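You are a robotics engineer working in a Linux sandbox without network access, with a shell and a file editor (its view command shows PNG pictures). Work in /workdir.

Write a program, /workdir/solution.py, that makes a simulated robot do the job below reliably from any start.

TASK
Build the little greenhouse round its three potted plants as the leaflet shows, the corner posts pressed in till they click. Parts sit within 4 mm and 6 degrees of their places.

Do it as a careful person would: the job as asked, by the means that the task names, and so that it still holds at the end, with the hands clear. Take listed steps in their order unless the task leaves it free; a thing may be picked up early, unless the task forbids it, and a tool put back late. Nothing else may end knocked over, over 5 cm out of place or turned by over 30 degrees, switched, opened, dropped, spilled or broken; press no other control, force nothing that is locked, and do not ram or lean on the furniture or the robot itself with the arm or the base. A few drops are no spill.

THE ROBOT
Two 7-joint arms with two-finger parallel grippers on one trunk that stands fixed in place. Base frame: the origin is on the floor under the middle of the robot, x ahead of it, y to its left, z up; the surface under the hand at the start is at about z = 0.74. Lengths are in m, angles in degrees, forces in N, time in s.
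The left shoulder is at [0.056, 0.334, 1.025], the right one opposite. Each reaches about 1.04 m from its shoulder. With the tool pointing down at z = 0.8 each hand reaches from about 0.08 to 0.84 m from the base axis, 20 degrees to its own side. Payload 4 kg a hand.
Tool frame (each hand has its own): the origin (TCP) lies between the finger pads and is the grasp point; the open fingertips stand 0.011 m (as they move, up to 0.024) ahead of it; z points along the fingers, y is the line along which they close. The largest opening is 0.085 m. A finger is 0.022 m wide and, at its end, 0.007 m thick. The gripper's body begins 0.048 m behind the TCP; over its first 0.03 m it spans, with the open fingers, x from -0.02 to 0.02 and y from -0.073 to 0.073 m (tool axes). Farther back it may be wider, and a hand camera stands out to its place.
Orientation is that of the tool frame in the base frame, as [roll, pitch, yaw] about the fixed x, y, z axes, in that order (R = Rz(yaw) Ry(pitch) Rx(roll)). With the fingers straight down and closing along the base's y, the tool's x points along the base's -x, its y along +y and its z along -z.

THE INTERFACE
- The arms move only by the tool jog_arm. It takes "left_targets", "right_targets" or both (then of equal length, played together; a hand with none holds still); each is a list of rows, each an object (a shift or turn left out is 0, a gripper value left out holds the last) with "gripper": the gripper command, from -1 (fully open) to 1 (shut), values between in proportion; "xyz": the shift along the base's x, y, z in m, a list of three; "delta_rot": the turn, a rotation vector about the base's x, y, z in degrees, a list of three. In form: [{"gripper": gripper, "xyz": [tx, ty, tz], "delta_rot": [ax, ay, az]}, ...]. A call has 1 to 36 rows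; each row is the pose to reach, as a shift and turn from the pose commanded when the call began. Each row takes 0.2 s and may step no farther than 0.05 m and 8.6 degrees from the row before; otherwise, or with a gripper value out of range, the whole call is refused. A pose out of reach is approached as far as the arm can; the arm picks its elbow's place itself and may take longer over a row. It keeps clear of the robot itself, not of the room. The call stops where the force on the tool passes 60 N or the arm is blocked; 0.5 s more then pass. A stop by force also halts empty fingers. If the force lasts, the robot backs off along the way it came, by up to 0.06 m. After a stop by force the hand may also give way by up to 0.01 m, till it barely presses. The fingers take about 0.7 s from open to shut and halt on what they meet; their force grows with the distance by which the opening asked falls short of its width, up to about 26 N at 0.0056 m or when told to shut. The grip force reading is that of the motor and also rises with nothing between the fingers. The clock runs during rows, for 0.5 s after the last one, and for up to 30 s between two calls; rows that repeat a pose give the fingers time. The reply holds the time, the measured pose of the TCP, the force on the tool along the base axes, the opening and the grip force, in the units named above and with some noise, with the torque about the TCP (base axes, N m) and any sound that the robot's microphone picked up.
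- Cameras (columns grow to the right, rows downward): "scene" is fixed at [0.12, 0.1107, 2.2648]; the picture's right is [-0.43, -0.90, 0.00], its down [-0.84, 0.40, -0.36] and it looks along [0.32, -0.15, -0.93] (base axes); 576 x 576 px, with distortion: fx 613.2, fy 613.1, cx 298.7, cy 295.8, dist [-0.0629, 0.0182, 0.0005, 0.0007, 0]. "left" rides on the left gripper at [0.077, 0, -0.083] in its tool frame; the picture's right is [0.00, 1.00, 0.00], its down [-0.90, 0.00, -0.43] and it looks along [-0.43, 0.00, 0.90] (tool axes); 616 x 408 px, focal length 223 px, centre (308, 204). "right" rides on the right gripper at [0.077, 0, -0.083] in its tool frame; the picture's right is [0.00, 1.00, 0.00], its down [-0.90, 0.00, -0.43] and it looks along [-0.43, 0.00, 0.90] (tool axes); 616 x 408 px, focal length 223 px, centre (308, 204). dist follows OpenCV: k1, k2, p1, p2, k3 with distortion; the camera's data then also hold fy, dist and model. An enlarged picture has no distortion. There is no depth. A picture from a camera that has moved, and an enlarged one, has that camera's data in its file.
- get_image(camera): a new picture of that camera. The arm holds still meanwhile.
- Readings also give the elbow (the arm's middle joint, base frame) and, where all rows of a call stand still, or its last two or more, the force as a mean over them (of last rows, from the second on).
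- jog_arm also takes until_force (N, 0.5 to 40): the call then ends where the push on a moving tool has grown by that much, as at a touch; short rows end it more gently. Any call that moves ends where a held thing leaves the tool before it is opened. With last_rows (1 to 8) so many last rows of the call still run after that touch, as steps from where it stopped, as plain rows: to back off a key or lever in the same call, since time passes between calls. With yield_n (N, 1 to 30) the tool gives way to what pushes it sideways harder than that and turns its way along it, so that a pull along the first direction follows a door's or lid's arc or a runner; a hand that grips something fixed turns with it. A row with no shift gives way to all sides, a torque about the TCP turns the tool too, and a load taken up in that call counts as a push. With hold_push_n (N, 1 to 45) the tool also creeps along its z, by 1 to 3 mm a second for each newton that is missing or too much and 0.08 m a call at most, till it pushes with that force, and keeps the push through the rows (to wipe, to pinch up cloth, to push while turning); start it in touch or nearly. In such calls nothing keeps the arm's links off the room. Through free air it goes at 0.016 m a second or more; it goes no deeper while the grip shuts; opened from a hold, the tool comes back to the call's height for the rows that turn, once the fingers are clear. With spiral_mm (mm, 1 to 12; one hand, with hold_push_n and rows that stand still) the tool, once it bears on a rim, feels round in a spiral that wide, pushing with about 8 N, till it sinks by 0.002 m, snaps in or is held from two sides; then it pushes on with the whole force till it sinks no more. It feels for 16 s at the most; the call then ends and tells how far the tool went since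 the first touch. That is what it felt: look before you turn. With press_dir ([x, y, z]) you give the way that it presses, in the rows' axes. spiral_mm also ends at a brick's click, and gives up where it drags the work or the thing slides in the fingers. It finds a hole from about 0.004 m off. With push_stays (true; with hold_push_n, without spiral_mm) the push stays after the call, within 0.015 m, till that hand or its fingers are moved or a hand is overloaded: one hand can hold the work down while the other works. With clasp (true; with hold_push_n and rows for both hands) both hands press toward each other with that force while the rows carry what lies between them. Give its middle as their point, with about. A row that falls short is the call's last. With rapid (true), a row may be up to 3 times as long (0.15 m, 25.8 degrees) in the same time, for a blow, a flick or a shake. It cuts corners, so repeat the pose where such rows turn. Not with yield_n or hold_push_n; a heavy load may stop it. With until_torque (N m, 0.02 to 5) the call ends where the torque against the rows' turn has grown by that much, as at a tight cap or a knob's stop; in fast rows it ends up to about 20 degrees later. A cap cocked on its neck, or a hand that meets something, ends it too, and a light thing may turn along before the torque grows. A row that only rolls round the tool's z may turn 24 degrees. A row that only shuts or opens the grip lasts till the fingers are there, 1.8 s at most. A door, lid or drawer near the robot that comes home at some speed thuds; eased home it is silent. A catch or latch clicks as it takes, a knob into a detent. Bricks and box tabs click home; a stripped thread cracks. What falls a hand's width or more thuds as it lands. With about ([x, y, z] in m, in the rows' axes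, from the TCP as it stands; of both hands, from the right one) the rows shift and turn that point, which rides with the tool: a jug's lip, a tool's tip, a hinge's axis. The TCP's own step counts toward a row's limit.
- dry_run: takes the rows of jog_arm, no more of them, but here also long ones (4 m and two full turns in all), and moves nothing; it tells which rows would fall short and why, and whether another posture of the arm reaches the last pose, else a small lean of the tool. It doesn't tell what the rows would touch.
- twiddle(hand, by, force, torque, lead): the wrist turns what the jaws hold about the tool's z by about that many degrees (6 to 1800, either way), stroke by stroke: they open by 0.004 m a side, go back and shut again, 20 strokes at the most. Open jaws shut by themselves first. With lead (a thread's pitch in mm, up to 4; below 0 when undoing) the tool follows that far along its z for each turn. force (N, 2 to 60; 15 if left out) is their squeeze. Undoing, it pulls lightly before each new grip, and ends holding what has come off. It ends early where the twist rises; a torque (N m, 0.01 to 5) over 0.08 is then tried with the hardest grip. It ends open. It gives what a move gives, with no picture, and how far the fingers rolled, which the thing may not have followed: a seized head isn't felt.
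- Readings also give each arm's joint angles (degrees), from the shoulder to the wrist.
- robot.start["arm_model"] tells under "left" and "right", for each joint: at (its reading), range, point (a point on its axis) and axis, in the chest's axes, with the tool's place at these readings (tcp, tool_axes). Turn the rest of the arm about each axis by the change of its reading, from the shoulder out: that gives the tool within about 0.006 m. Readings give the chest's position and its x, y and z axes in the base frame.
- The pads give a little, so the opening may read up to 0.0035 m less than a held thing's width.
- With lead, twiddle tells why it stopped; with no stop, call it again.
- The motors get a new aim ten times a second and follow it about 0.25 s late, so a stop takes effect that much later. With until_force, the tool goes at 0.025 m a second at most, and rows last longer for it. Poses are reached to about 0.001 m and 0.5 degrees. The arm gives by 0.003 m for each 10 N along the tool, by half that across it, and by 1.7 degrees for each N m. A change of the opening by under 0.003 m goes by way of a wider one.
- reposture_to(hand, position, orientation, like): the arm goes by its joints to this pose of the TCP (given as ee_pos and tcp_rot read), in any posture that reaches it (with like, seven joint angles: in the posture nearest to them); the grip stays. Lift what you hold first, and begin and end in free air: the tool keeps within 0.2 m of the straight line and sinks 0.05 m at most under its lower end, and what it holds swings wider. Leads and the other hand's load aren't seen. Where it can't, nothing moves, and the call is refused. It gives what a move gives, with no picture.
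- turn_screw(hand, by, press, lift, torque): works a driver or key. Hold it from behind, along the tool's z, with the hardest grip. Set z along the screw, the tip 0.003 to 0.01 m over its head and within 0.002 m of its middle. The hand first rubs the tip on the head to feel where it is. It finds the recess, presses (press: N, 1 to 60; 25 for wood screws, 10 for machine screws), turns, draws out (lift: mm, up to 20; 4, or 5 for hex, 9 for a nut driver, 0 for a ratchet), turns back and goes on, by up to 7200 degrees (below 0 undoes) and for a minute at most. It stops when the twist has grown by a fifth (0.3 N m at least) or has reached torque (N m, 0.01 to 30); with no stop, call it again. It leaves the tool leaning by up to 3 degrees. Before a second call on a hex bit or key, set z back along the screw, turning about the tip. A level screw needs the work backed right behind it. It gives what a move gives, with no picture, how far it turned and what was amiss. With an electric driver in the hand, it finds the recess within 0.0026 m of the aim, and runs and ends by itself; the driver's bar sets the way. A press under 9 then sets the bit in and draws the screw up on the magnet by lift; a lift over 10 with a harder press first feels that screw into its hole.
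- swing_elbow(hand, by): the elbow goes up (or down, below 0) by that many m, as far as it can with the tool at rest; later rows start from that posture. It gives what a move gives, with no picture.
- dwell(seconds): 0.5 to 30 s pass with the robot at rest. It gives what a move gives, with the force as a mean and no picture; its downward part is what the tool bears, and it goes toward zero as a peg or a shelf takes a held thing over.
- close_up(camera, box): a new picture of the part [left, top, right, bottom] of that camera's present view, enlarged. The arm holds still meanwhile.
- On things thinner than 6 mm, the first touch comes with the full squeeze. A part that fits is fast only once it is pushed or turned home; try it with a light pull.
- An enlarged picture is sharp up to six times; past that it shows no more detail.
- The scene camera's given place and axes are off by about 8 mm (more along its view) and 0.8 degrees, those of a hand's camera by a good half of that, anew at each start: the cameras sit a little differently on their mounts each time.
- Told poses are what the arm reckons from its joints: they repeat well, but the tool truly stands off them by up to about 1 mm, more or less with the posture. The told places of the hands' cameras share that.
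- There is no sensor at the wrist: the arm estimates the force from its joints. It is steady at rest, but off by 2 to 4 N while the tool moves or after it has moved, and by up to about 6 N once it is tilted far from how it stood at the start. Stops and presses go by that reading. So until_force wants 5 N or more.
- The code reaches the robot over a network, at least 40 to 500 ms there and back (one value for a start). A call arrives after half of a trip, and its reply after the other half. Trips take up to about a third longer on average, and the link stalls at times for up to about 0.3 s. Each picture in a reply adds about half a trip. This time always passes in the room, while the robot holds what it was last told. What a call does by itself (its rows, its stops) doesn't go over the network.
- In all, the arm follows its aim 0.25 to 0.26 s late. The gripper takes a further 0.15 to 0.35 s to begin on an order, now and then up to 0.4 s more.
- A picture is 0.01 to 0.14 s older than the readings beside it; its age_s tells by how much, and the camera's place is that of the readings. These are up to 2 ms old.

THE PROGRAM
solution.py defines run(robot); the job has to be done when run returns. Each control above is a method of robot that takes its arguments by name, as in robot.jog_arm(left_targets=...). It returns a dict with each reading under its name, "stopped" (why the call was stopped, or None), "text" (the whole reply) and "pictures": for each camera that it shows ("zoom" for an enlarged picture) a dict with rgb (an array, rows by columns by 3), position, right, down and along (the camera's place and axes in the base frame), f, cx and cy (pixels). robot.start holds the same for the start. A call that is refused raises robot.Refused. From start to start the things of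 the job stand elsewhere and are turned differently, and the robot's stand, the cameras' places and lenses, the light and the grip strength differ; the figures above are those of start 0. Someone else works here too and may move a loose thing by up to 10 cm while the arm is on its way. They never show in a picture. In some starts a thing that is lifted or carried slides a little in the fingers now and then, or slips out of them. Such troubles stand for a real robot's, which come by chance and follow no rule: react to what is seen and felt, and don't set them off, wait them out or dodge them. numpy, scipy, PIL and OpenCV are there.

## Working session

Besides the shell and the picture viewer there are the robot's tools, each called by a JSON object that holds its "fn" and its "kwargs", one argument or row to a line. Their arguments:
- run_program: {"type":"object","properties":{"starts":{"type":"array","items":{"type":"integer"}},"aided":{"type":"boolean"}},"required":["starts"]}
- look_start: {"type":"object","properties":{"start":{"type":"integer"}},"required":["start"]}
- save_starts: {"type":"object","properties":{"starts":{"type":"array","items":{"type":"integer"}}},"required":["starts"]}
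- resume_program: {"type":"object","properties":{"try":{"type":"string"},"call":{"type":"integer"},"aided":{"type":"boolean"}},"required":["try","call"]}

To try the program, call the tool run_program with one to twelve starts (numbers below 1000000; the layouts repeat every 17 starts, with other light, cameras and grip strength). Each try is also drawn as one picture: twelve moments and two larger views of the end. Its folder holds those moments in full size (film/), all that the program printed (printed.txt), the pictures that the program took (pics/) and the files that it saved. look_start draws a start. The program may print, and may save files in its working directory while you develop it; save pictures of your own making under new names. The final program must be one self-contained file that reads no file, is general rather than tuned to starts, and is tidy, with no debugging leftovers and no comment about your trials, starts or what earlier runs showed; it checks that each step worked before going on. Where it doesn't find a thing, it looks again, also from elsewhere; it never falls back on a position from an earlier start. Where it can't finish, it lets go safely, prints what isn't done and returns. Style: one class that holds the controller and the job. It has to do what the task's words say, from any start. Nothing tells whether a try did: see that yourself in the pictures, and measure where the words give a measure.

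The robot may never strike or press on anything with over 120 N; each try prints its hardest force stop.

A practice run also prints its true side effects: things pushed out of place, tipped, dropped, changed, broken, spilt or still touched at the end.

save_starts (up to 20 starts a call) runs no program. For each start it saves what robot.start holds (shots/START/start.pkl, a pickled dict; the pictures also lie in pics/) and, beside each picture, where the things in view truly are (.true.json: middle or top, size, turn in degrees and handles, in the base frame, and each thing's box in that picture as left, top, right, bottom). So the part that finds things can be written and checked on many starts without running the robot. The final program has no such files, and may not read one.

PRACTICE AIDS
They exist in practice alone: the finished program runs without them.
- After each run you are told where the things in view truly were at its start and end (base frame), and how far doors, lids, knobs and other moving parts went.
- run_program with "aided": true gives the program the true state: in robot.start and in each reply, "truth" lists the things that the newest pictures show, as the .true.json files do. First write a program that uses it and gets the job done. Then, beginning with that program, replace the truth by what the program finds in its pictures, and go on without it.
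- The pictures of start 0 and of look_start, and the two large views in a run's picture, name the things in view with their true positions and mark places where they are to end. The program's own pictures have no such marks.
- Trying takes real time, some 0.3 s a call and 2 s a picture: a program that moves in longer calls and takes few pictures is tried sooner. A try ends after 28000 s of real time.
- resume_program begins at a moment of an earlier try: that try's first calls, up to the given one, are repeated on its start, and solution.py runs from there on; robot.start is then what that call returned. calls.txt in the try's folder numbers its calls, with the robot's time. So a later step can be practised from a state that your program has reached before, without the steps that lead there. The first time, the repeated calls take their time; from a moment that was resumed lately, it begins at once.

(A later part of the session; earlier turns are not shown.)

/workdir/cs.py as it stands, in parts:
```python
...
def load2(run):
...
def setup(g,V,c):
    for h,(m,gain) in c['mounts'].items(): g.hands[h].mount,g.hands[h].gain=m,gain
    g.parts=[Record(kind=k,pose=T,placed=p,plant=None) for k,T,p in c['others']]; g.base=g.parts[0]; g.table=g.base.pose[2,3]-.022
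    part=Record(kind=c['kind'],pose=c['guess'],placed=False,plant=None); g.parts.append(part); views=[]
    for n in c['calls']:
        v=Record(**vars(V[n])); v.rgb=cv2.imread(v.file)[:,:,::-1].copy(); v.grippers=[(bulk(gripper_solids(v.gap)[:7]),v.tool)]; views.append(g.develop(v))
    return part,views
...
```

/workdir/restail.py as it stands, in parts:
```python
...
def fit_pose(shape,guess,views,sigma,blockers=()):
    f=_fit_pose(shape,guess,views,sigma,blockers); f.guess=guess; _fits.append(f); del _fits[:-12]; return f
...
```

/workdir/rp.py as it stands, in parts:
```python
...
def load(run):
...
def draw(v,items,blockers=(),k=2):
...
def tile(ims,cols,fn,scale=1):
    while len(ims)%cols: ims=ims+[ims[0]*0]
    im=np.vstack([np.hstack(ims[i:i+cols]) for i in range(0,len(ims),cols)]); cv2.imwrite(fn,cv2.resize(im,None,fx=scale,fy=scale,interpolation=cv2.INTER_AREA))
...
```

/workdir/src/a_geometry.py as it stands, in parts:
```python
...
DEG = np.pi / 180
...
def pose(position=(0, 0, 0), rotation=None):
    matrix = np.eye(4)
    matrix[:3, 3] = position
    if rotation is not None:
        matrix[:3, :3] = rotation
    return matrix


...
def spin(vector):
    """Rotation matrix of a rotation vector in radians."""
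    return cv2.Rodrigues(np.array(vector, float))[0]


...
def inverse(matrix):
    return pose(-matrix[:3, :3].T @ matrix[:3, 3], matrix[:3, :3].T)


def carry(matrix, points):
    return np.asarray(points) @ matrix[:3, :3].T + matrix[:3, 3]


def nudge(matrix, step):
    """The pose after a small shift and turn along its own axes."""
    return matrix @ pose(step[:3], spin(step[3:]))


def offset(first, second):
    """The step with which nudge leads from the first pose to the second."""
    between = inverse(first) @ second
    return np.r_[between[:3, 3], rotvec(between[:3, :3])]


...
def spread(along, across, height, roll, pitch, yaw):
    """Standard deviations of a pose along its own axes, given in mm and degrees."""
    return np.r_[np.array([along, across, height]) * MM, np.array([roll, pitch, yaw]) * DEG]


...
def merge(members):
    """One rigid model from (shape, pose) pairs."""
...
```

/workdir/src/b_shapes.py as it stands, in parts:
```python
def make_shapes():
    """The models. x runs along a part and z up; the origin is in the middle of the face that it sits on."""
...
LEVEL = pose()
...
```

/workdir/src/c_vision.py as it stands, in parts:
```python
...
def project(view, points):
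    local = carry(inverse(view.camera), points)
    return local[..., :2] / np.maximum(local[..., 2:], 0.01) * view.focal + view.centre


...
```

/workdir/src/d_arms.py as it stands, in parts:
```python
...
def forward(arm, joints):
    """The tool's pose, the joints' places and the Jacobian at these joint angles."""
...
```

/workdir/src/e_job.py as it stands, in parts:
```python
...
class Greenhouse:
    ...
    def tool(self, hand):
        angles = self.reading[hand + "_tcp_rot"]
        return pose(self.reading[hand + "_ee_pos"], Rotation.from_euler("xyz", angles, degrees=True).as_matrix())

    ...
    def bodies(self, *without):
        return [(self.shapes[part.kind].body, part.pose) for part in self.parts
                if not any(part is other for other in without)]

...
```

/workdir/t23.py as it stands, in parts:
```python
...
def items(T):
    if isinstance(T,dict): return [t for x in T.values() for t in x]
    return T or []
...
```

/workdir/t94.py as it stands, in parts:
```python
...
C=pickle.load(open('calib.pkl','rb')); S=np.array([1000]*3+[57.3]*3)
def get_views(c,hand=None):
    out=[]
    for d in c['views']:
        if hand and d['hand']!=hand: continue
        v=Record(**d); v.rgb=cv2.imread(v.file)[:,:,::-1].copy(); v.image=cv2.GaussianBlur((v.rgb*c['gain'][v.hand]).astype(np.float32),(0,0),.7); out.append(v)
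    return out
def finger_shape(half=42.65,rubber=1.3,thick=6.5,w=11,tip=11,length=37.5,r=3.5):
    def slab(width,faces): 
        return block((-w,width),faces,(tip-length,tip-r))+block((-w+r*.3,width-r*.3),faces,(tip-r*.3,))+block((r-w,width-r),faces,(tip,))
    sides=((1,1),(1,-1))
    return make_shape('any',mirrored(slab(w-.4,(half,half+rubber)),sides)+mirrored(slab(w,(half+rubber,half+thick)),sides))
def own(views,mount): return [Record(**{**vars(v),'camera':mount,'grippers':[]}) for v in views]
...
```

View /workdir/v/a.png

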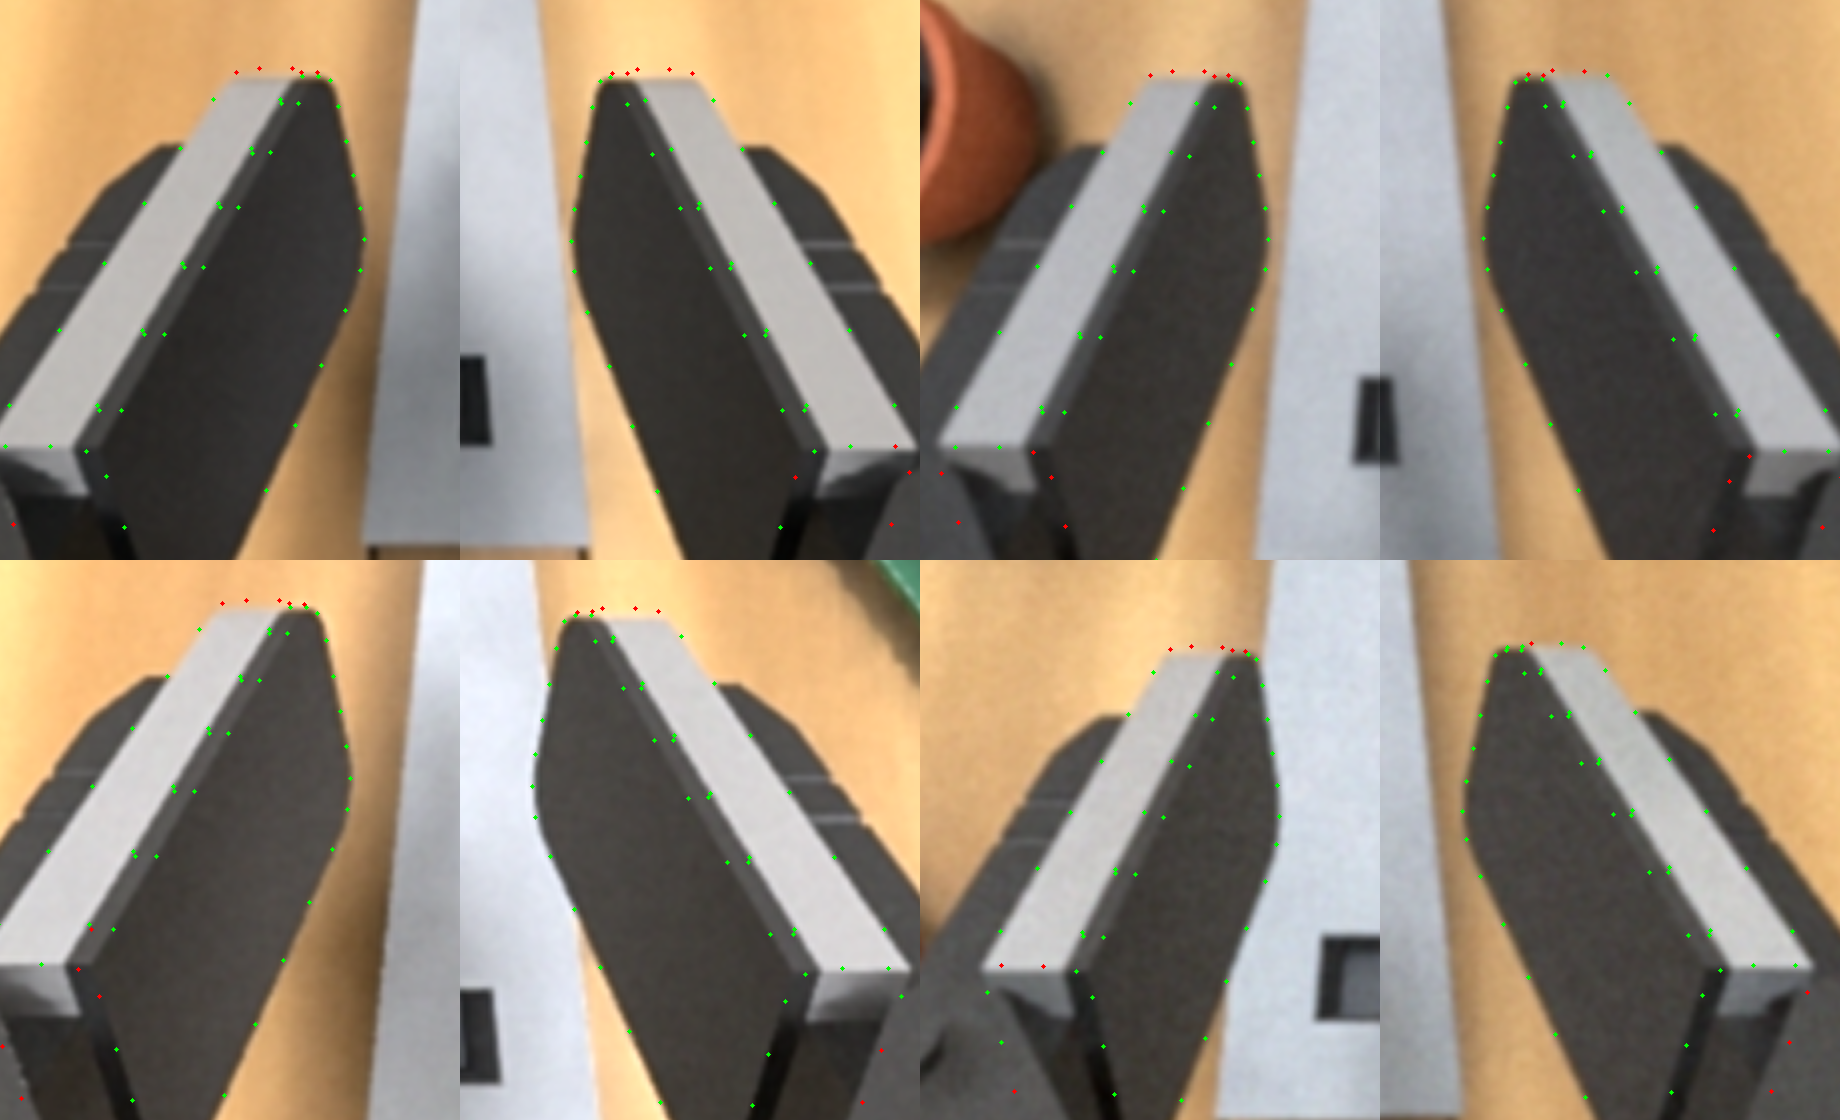

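```bash
cd /workdir && cat > t95.py <<'E'
from t94 import *
from scipy.optimize import minimize
keys=list(C)[::7]; data=[]
P0=dict(half=42.65,rubber=1.3,thick=6.5,w=11,tip=11,length=37.5,r=4.8)
for k in keys:
    for h in('left','right'): data.append(own(get_views(C[k],h),C[k]['m1'][h]))
def score(P,poses=None):
    sh=finger_shape(**P); F=[fit_pose(sh,LEVEL if poses is None else poses[i],V,spread(*([3,3,4,.15,.15,.15] if poses is None else [.5,.5,.5,.1,.1,.1]))) for i,V in enumerate(data)]
    return np.mean([f.agreement for f in F]),np.mean([f.quality for f in F]),F
a,q,F=score(P0); poses=[f.pose for f in F]; print(a,q,np.mean([offset(LEVEL,p)*S for p in poses],0))
for name,vals in (('r',(4.2,5.4,6)),('rubber',(1.1,1.5)),('thick',(6.3,6.7)),('w',(10.8,11.2)),('length',(37,38))):
    for x in vals:
        a,q,F=score({**P0,name:x},poses); print(name,x,round(a,4),round(q,3),np.mean([offset(LEVEL,f.pose)*S for f in F],0),flush=True)
a,q,F=score(P0,poses); print('ref',a,q)
E
time python3 t95.py
```

```text
0.3437648586309756 0.9071068381878951 [0.056 0.09  0.183 0.022 0.007 0.005]
r 4.2 0.3403 0.88 [0.043 0.088 0.076 0.029 0.004 0.007]
r 5.4 0.33 0.909 [0.078 0.094 0.252 0.023 0.021 0.013]
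r 6 0.3089 0.855 [0.079 0.096 0.259 0.018 0.018 0.017]
rubber 1.1 0.3194 0.9 [0.137 0.092 0.175 0.029 0.009 0.009]
rubber 1.5 0.3417 0.91 [0.02  0.088 0.182 0.028 0.006 0.008]
thick 6.3 0.34 0.906 [0.138 0.089 0.168 0.028 0.005 0.009]
thick 6.7 0.3285 0.883 [0.003 0.091 0.191 0.027 0.011 0.01 ]
w 10.8 0.3342 0.899 [0.216 0.091 0.189 0.028 0.008 0.005]
w 11.2 0.3333 0.895 [-0.114  0.09   0.157  0.032  0.015  0.006]
length 37 0.3272 0.902 [0.063 0.084 0.    0.027 0.016 0.006]
length 38 0.3259 0.863 [ 0.066  0.084  0.298  0.027 -0.001  0.007]
ref 0.34478628229159913 0.9090600115308174
real	0m12.959s
user	0m12.612s
sys	0m0.336s
```

```bash
cd /workdir && cat > t96.py <<'E'
from t94 import *
sh=finger_shape(r=4.8,tip=11.15); base=make_shapes()['base']; R={}
for k,c in C.items():
    out={}
    for h in('left','right'):
        V=get_views(c,h); f=fit_pose(sh,LEVEL,own(V,c['m0'][h]),spread(4,4,6,.5,.5,.5)); m=inverse(f.pose)@c['m0'][h]
        f2=fit_pose(sh,LEVEL,own(V,c['m1'][h]),spread(2,2,2,.5,.5,.5)); m2=inverse(f2.pose)@c['m1'][h]
        sg=[]
        for v in V:
            v.camera=v.tool@m
            fit = fit_pose(base, c['b0'], [v], spread(7, 7, 10, 0.6, 0.6, 1.5)); found = fit.matches[0]; good = (found.weight > 0.1) & (np.abs(found.offset) < 1.2)
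            sg.append((Record(hand=h,tool=v.tool,focal=v.focal,centre=v.centre,joints=v.joints),found.points[good], project(v, carry(fit.pose, found.points[good])),fit.quality))
        out[h]=dict(m=m,q=f.quality,raw=offset(LEVEL,f.pose)*S,d=offset(LEVEL,c['m1'][h]@inverse(m))*S,rep=offset(LEVEL,m2@inverse(m))*S,sg=sg)
    R[k]=out
pickle.dump(R,open('calib2.pkl','wb'))
A=lambda key:np.array([o[h][key] for o in R.values() for h in o])
print('q',np.sort(A('q'))[:10]); 
for key in('raw','d','rep'): print(key,'mean',A(key).mean(0),'sd',A(key).std(0),'max',abs(A(key)).max(0))
for k,o in R.items():
    for h in o:
        if np.linalg.norm(o[h]['d'][:3])>1.8 or o[h]['q']<.7 or np.linalg.norm(o[h]['rep'][:3])>.4: print(k,h,round(o[h]['q'],2),o[h]['d'],o[h]['rep'],[round(s[3],2) for s in o[h]['sg']])
E
time python3 t96.py
```

```text
q [0.322 0.543 0.583 0.745 0.763 0.832 0.846 0.85  0.857 0.858]
raw mean [ 0.548 -0.394 -0.328  0.087  0.022  0.06 ] sd [3.823 2.95  5.037 0.229 0.158 0.244] max [ 9.819  9.363 13.383  0.697  0.498  0.687]
d mean [0.143 0.119 0.051 0.065 0.025 0.003] sd [0.624 0.323 2.096 0.153 0.186 0.18 ] max [ 2.83   1.691 24.738  0.571  0.708  0.789]
rep mean [ 0.002 -0.002  0.039 -0.009  0.011 -0.011] sd [0.022 0.023 2.051 0.047 0.126 0.066] max [ 0.068  0.244 24.822  0.227  0.446  0.397]
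35 left 0.32 [ 0.29  -0.018 24.738 -0.165  0.168 -0.253] [-0.009 -0.095 24.822 -0.192  0.096 -0.393] [np.float64(0.99), np.float64(1.0), np.float64(1.0), np.float64(1.0)]
43 right 0.74 [-0.03  -0.221 -0.478  0.236  0.172 -0.361] [ 0.021 -0.244 -0.819  0.174  0.105 -0.397] [np.float64(1.0), np.float64(1.0), np.float64(1.0), np.float64(1.0)]
61 right 0.54 [-0.264  0.006 -8.64   0.137  0.444 -0.143] [ 0.06   0.05  -8.911 -0.118  0.446  0.076] [np.float64(1.0), np.float64(0.98), np.float64(0.97), np.float64(1.0)]
63 left 0.91 [ 1.686  0.208 -0.737  0.145 -0.318 -0.014] [-0.022 -0.001  0.016 -0.037 -0.139 -0.036] [np.float64(1.0), np.float64(0.99), np.float64(1.0), np.float64(1.0)]
64 left 0.58 [ 0.445 -0.088 -7.399  0.146  0.159 -0.076] [ 0.031  0.026 -7.251  0.086  0.121  0.117] [np.float64(1.0), np.float64(0.99), np.float64(0.98), np.float64(1.0)]
81 right 0.9 [ 1.955  0.125 -0.69  -0.189 -0.361  0.159] [-0.011  0.012  0.017 -0.002 -0.162  0.03 ] [np.float64(0.99), np.float64(1.0), np.float64(1.0), np.float64(1.0)]
208 left 0.86 [ 1.719  0.286 -0.521  0.146 -0.263 -0.211] [-0.002  0.002  0.004 -0.011 -0.05  -0.012] [np.float64(1.0), np.float64(1.0), np.float64(1.0), np.float64(1.0)]
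227 left 0.87 [ 1.492  0.261 -1.007  0.108 -0.252  0.196] [-0.033  0.026 -0.028  0.072 -0.11   0.111] [np.float64(0.99), np.float64(0.96), np.float64(1.0), np.float64(1.0)]
242 left 0.9 [ 1.906 -0.57   0.294  0.074 -0.329 -0.401] [ 0.005 -0.013  0.004 -0.061 -0.02  -0.086] [np.float64(0.99), np.float64(0.99), np.float64(1.0), np.float64(1.0)]
412 left 0.9 [ 1.402 -0.411 -1.82  -0.193 -0.25  -0.259] [-0.011 -0.012 -0.    -0.054 -0.091 -0.081] [np.float64(1.0), np.float64(0.99), np.float64(1.0), np.float64(1.0)]
523 left 0.88 [ 0.631 -1.691  1.749 -0.513 -0.256 -0.062] [-0.025  0.004  0.015 -0.052 -0.131 -0.011] [np.float64(1.0), np.float64(1.0), np.float64(1.0), np.float64(1.0)]
523 right 0.89 [-2.83  -0.258  2.902  0.02   0.708 -0.359] [ 0.021 -0.039 -0.022 -0.018  0.353 -0.116] [np.float64(1.0), np.float64(0.98), np.float64(0.99), np.float64(1.0)]
real	0m53.770s
user	0m53.359s
sys	0m0.328s
```

```bash
cd /workdir && sed -i 's/f=fit_pose(sh,LEVEL,own(V,c\[.m0.\]\[h\]),spread(4,4,6,.5,.5,.5));/f=max((fit_pose(sh,shift(z=z*MM),own(V,c["m0"][h]),spread(4,4,3,.5,.5,.5)) for z in (-10,-5,0,5,10)),key=lambda f:f.agreement);/' t96.py && time python3 t96.py && cat > t97.py <<'E'
from t94 import *
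R=pickle.load(open('calib2.pkl','rb')); names=['left','right']
def solve(k,model,tr=.25,rot=.5,arm=(1,1,1,.1,.1,.1),js=.1):
    c,o=C[k],R[k]
    sigma=np.r_[np.tile(spread(tr,tr,tr,rot,rot,rot),2), spread(20,20,10,.05,.05,5), np.tile(spread(*arm),2)*(1 if model=='perarm' else 1e-4), np.ones(14)*js*DEG*(1 if model=='joints' else 1e-5)]
    J={}
    for h in names:
        for v,p,px,q in o[h]['sg']: v.J=forward(c['arms'][h],v.joints)[2]
    def misses(x):
        st=x[:30].reshape(5,6); parts=[x/sigma]
        for i,h in enumerate(names):
            for v,p,px,q in o[h]['sg']:
                e=v.J@x[30+7*i:37+7*i]; tool=pose(v.tool[:3,3]+e[:3],spin(e[3:])@v.tool[:3,:3])
                trial=Record(camera=nudge(tool,st[i])@o[h]['m'],focal=v.focal,centre=v.centre)
                parts.append((project(trial,carry(nudge(nudge(c['b0'],st[2]),st[3+i]),p[::6]))-px[::6]).ravel()*3/np.sqrt(len(p[::6])))
        return np.concatenate(parts)
    r=least_squares(misses,np.zeros(44),x_scale=sigma); st=r.x[:30].reshape(5,6)
    return dict(cost=2*r.cost,data=np.sum(r.fun[44:]**2),base=(nudge(c['b0'],st[2])[:3,3]-c['t']['centre'])*1000-(0,0,6),mount=st[:2]*S,arm=st[3:]*S,joints=r.x[30:]/DEG)
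if __name__=='__main__':
  keys=list(C)[::3]+['523','412','242']
  for model in('plain','perarm','joints'):
    X={k:solve(k,model) for k in keys}; A=lambda key:np.array([x[key] for x in X.values()])
    print(model,'cost',np.percentile(A('cost'),[10,50,90,100]),'data',np.percentile(A('data'),[10,50,90,100]),'base mean',A('base').mean(0),'sd',A('base').std(0))
    print('   mount mean',A('mount').mean((0,1)),'sd',A('mount').std((0,1)),'arm sd',A('arm').std((0,1)),'joints sd',A('joints').std(0))
    print('   523',X['523'])
E
time python3 t97.py
```

```text
q [0.831 0.846 0.85  0.857 0.858 0.858 0.858 0.863 0.865 0.865]
raw mean [ 0.548 -0.392 -0.368  0.088  0.021  0.062] sd [3.823 2.95  5.153 0.231 0.158 0.247] max [ 9.815  9.312 14.476  0.699  0.505  0.688]
d mean [0.143 0.121 0.011 0.066 0.023 0.006] sd [0.624 0.323 0.484 0.152 0.183 0.177] max [2.834 1.69  2.934 0.573 0.622 0.79 ]
rep mean [ 0.002 -0.    -0.001 -0.008  0.009 -0.008] sd [0.022 0.011 0.015 0.041 0.121 0.05 ] max [0.064 0.048 0.057 0.208 0.365 0.173]
63 left 0.91 [ 1.688  0.208 -0.727  0.145 -0.318 -0.01 ] [-0.02  -0.     0.025 -0.036 -0.139 -0.032] [np.float64(1.0), np.float64(0.99), np.float64(1.0), np.float64(1.0)]
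81 right 0.9 [ 1.954  0.123 -0.707 -0.186 -0.35   0.157] [-0.013  0.01  -0.     0.001 -0.15   0.028] [np.float64(0.99), np.float64(1.0), np.float64(1.0), np.float64(1.0)]
208 left 0.86 [ 1.719  0.285 -0.511  0.146 -0.273 -0.213] [-0.002  0.001  0.015 -0.01  -0.06  -0.015] [np.float64(1.0), np.float64(1.0), np.float64(1.0), np.float64(1.0)]
227 left 0.86 [ 1.494  0.259 -0.98   0.105 -0.243  0.182] [-0.031  0.023 -0.001  0.069 -0.102  0.096] [np.float64(0.99), np.float64(0.97), np.float64(1.0), np.float64(1.0)]
242 left 0.9 [ 1.905 -0.569  0.305  0.076 -0.339 -0.395] [ 0.004 -0.012  0.016 -0.059 -0.031 -0.079] [np.float64(0.99), np.float64(0.99), np.float64(1.0), np.float64(1.0)]
412 left 0.9 [ 1.403 -0.412 -1.831 -0.191 -0.234 -0.262] [-0.009 -0.013 -0.011 -0.052 -0.075 -0.084] [np.float64(1.0), np.float64(0.99), np.float64(1.0), np.float64(1.0)]
523 left 0.88 [ 0.633 -1.69   1.749 -0.512 -0.251 -0.061] [-0.023  0.004  0.015 -0.052 -0.126 -0.01 ] [np.float64(1.0), np.float64(1.0), np.float64(1.0), np.float64(1.0)]
523 right 0.89 [-2.834 -0.25   2.934  0.015  0.622 -0.343] [ 0.017 -0.032  0.01  -0.023  0.266 -0.1  ] [np.float64(1.0), np.float64(0.98), np.float64(1.0), np.float64(1.0)]
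plain cost [  7.358  20.474  70.785 238.281] data [  6.559  19.369  65.909 226.139] base mean [-0.1   -0.165 -0.487] sd [0.5   0.354 0.232]
   mount mean [ 0.019  0.001 -0.002  0.029  0.09  -0.009] sd [0.078 0.047 0.13  0.099 0.141 0.149] arm sd [0. 0. 0. 0. 0. 0.] joints sd [0. 0. 0. 0. 0. 0. 0. 0. 0. 0. 0. 0. 0. 0.]
   523 {'cost': np.float64(238.2809374466299), 'data': np.float64(226.13878377428222), 'base': array([ 1.502,  1.108, -0.294]), 'mount': array([[ 0.158, -0.266,  0.229,  0.095,  0.213, -0.113],
       [-0.281, -0.028,  0.585,  0.179,  0.1  , -0.653]]), 'arm': array([[-0., -0.,  0.,  0.,  0., -0.],
       [ 0.,  0., -0., -0., -0.,  0.]]), 'joints': array([-0., -0.,  0., -0., -0., -0., -0.,  0.,  0., -0.,  0., -0.,  0.,  0.])}
perarm cost [ 4.286  8.482 21.538 98.904] data [ 3.284  7.44  19.772 84.153] base mean [-0.101 -0.167 -0.481] sd [0.511 0.349 0.238]
   mount mean [ 0.02   0.009 -0.008  0.014  0.087  0.024] sd [0.032 0.032 0.126 0.074 0.139 0.097] arm sd [0.258 0.363 0.205 0.007 0.014 0.005] joints sd [0. 0. 0. 0. 0. 0. 0. 0. 0. 0. 0. 0. 0. 0.]
   523 {'cost': np.float64(98.90414833354029), 'data': np.float64(84.15347525915159), 'base': array([ 1.593,  1.082, -0.239]), 'mount': array([[-0.004, -0.174, -0.035,  0.146,  0.051,  0.164],
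       [-0.099,  0.018,  0.751, -0.093,  0.224, -0.402]]), 'arm': array([[-0.559, -0.997,  0.175,  0.003,  0.044,  0.024],
       [ 0.544,  0.991, -0.095,  0.029,  0.023, -0.023]]), 'joints': array([ 0., -0., -0., -0., -0., -0.,  0.,  0.,  0., -0.,  0.,  0.,  0.,  0.])}
joints cost [ 2.844  4.713  9.353 27.494] data [ 1.425  2.55   5.837 12.137] base mean [ 0.001 -0.025 -0.528] sd [0.223 0.195 0.261]
   mount mean [0.021 0.009 0.015 0.02  0.094 0.023] sd [0.025 0.023 0.052 0.066 0.133 0.07 ] arm sd [0. 0. 0. 0. 0. 0.] joints sd [0.025 0.024 0.037 0.025 0.051 0.035 0.003 0.025 0.026 0.04  0.04  0.043 0.048 0.003]
   523 {'cost': np.float64(27.49357458051264), 'data': np.float64(12.137303339365241), 'base': array([ 0.107,  0.521, -0.004]), 'mount': array([[ 0.03 , -0.076, -0.023,  0.06 ,  0.062,  0.167],
       [-0.039, -0.009,  0.264,  0.016, -0.014, -0.282]]), 'arm': array([[ 0.,  0.,  0., -0.,  0.,  0.],
       [-0., -0., -0., -0.,  0., -0.]]), 'joints': array([-0.003,  0.01 , -0.03 , -0.025, -0.143,  0.034,  0.007, -0.059,  0.068, -0.183, -0.034,  0.062,  0.241,  0.011])}
real	1m29.171s
user	1m28.797s
sys	0m0.272s

real	0m11.119s
user	0m10.936s
sys	0m0.176s
```

```bash
cd /workdir && grep -n -A8 "roof frame" runs/042_start513/dev.txt | cut -c1-200 | head -30; python3 - <<'E'
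from cs import *
g,V,cases,log=load2('042_start513')
ims=[]
for c in cases:
    if c['who']=='aim' and c['kind']=='frame':
        part,views=setup(g,V,c); v=views[0]
        support=g.parts[0]; fixed=[support]+[o for o in g.parts if o.placed and o.kind=='post']
        site=merge([(g.shapes[o.kind],inverse(support.pose)@o.pose) for o in fixed]); v.lenience=.45
        f=fit_pose(site,support.pose,[v],spread(1,1,.7,.15,.15,.3),g.bodies(*fixed)); m=f.matches[0]
        print(c['calls'],f.quality,f.agreement,len(m.points),m.outline.sum(),((abs(m.offset)<1.2)&(m.weight>.1))[m.outline].sum(),((abs(m.offset)<1.2)&(m.weight>.1)).sum())
        ims.append(draw(v,[(site,f.pose)],g.bodies(*fixed),k=2))
tile(ims,2,'v/a.png',.8)
E
```

```text
130:#342 t=627 roof frame: right cost 1.0 lean 22 yaw -11>90 from [ 734.  -276.5  749.2] 
131-  reach_for #345 n1 q 0.87 step [-0.3  0.4 -0.3  0.4 -0.3  0.1] err [-0.3 -0.2 -0.1] yaw 0.1 tilt 0.3/0 track [0. 0. 0. 0. 0. 0.]
132-  reach_for #349 n1 q 0.94 step [-0.1  0.3  0.3 -0.1  0.2  0. ] err [-0.2  0.1  0.2] yaw 0.2 tilt 0.1/0 track [0. 0. 0. 0. 0. 0.]
133-  reach_for #349 n2 q 0.89 step [ 0.1 -0.1 -0.3  0.1 -0.1  0. ] err [-0.2  0.  -0. ] yaw 0.2 tilt 0.2/0 track [0. 0. 0. 0. 0. 0.]
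134-#356 t=661 SETBACK its seat could not be seen
135-  #358 t=673.5 jog_arm ["stopped in row 21 (right hand): the force on the tool changed by as much as was asked; the commanded pose now lies on the row's line, as far along as the tool got"]
136-  #359 t=675.3 jog_arm ["stopped in row 4 (right hand): the force on the tool changed by as much as was asked; the commanded pose now lies on the row's line, as far along as the tool got"]
137-#392 t=718 survey frame[ 734 -277  749] roof pane[514 380 756] roof pane[ 560 -205  757] cap[450 312 761]
138:#392 t=718 roof frame: right cost 1.0 lean 22 yaw -10>90 from [ 734.4 -276.6  749.4] 
139-  reach_for #395 n1 q 0.90 step [-0.1  0.3 -0.4  0.1 -0.7  0. ] err [ 0.2  0.9 -0. ] yaw -0.4 tilt 0.5/0 track [0. 0. 0. 0. 0. 0.]
140-  reach_for #399 n1 q 0.95 step [ 0.  -0.3  0.3  0.4  0.3  0. ] err [0.2 0.4 0.2] yaw -0.3 tilt 0.1/0 track [0. 0. 0. 0. 0. 0.]
141-  reach_for #399 n2 q 0.93 step [ 0.1  0.1 -0.1 -0.  -0.1  0. ] err [0.2 0.5 0.1] yaw -0.3 tilt 0.2/0 track [0. 0. 0. 0. 0. 0.]
142-    site q 0.27 [-0.1 -0.   0.1 -0.   0.  -0. ]
143-  aim #405 n1 q 0.88 step [ 0.1  0.1 -0.2 -0.1 -0.1 -0.3] err [ 0.3  0.5 -0.6] yaw 0.3 tilt 0.2/0 track [0. 0. 0. 0. 0. 0.] qs [43, 43, 43, 42, 17, 12, 43]
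144-    site q 0.78 [-0.1 -0.1  0.1 -0.   0.   0. ]
145-  aim #408 n1 q 0.90 step [-0.1  0.1  0.3  0.   0.2 -0.1] err [-0.2 -0.1  0.1] yaw 0.2 tilt 0.3/0 track [0. 0. 0. 0. 0. 0.] qs [42, 42, 42, 41, 18, 11, 42]
146-  #410 t=757.3 jog_arm ["stopped in row 11 (right hand): the force on the tool changed by as much as was asked; the commanded pose now lies on the row's line, as far along as the tool got"]
[405] 0.2826086956521739 0.14890365429986818 216 46 13 143
[408] 0.6173162828115356 0.1545296814685522 170 50 40 123
```

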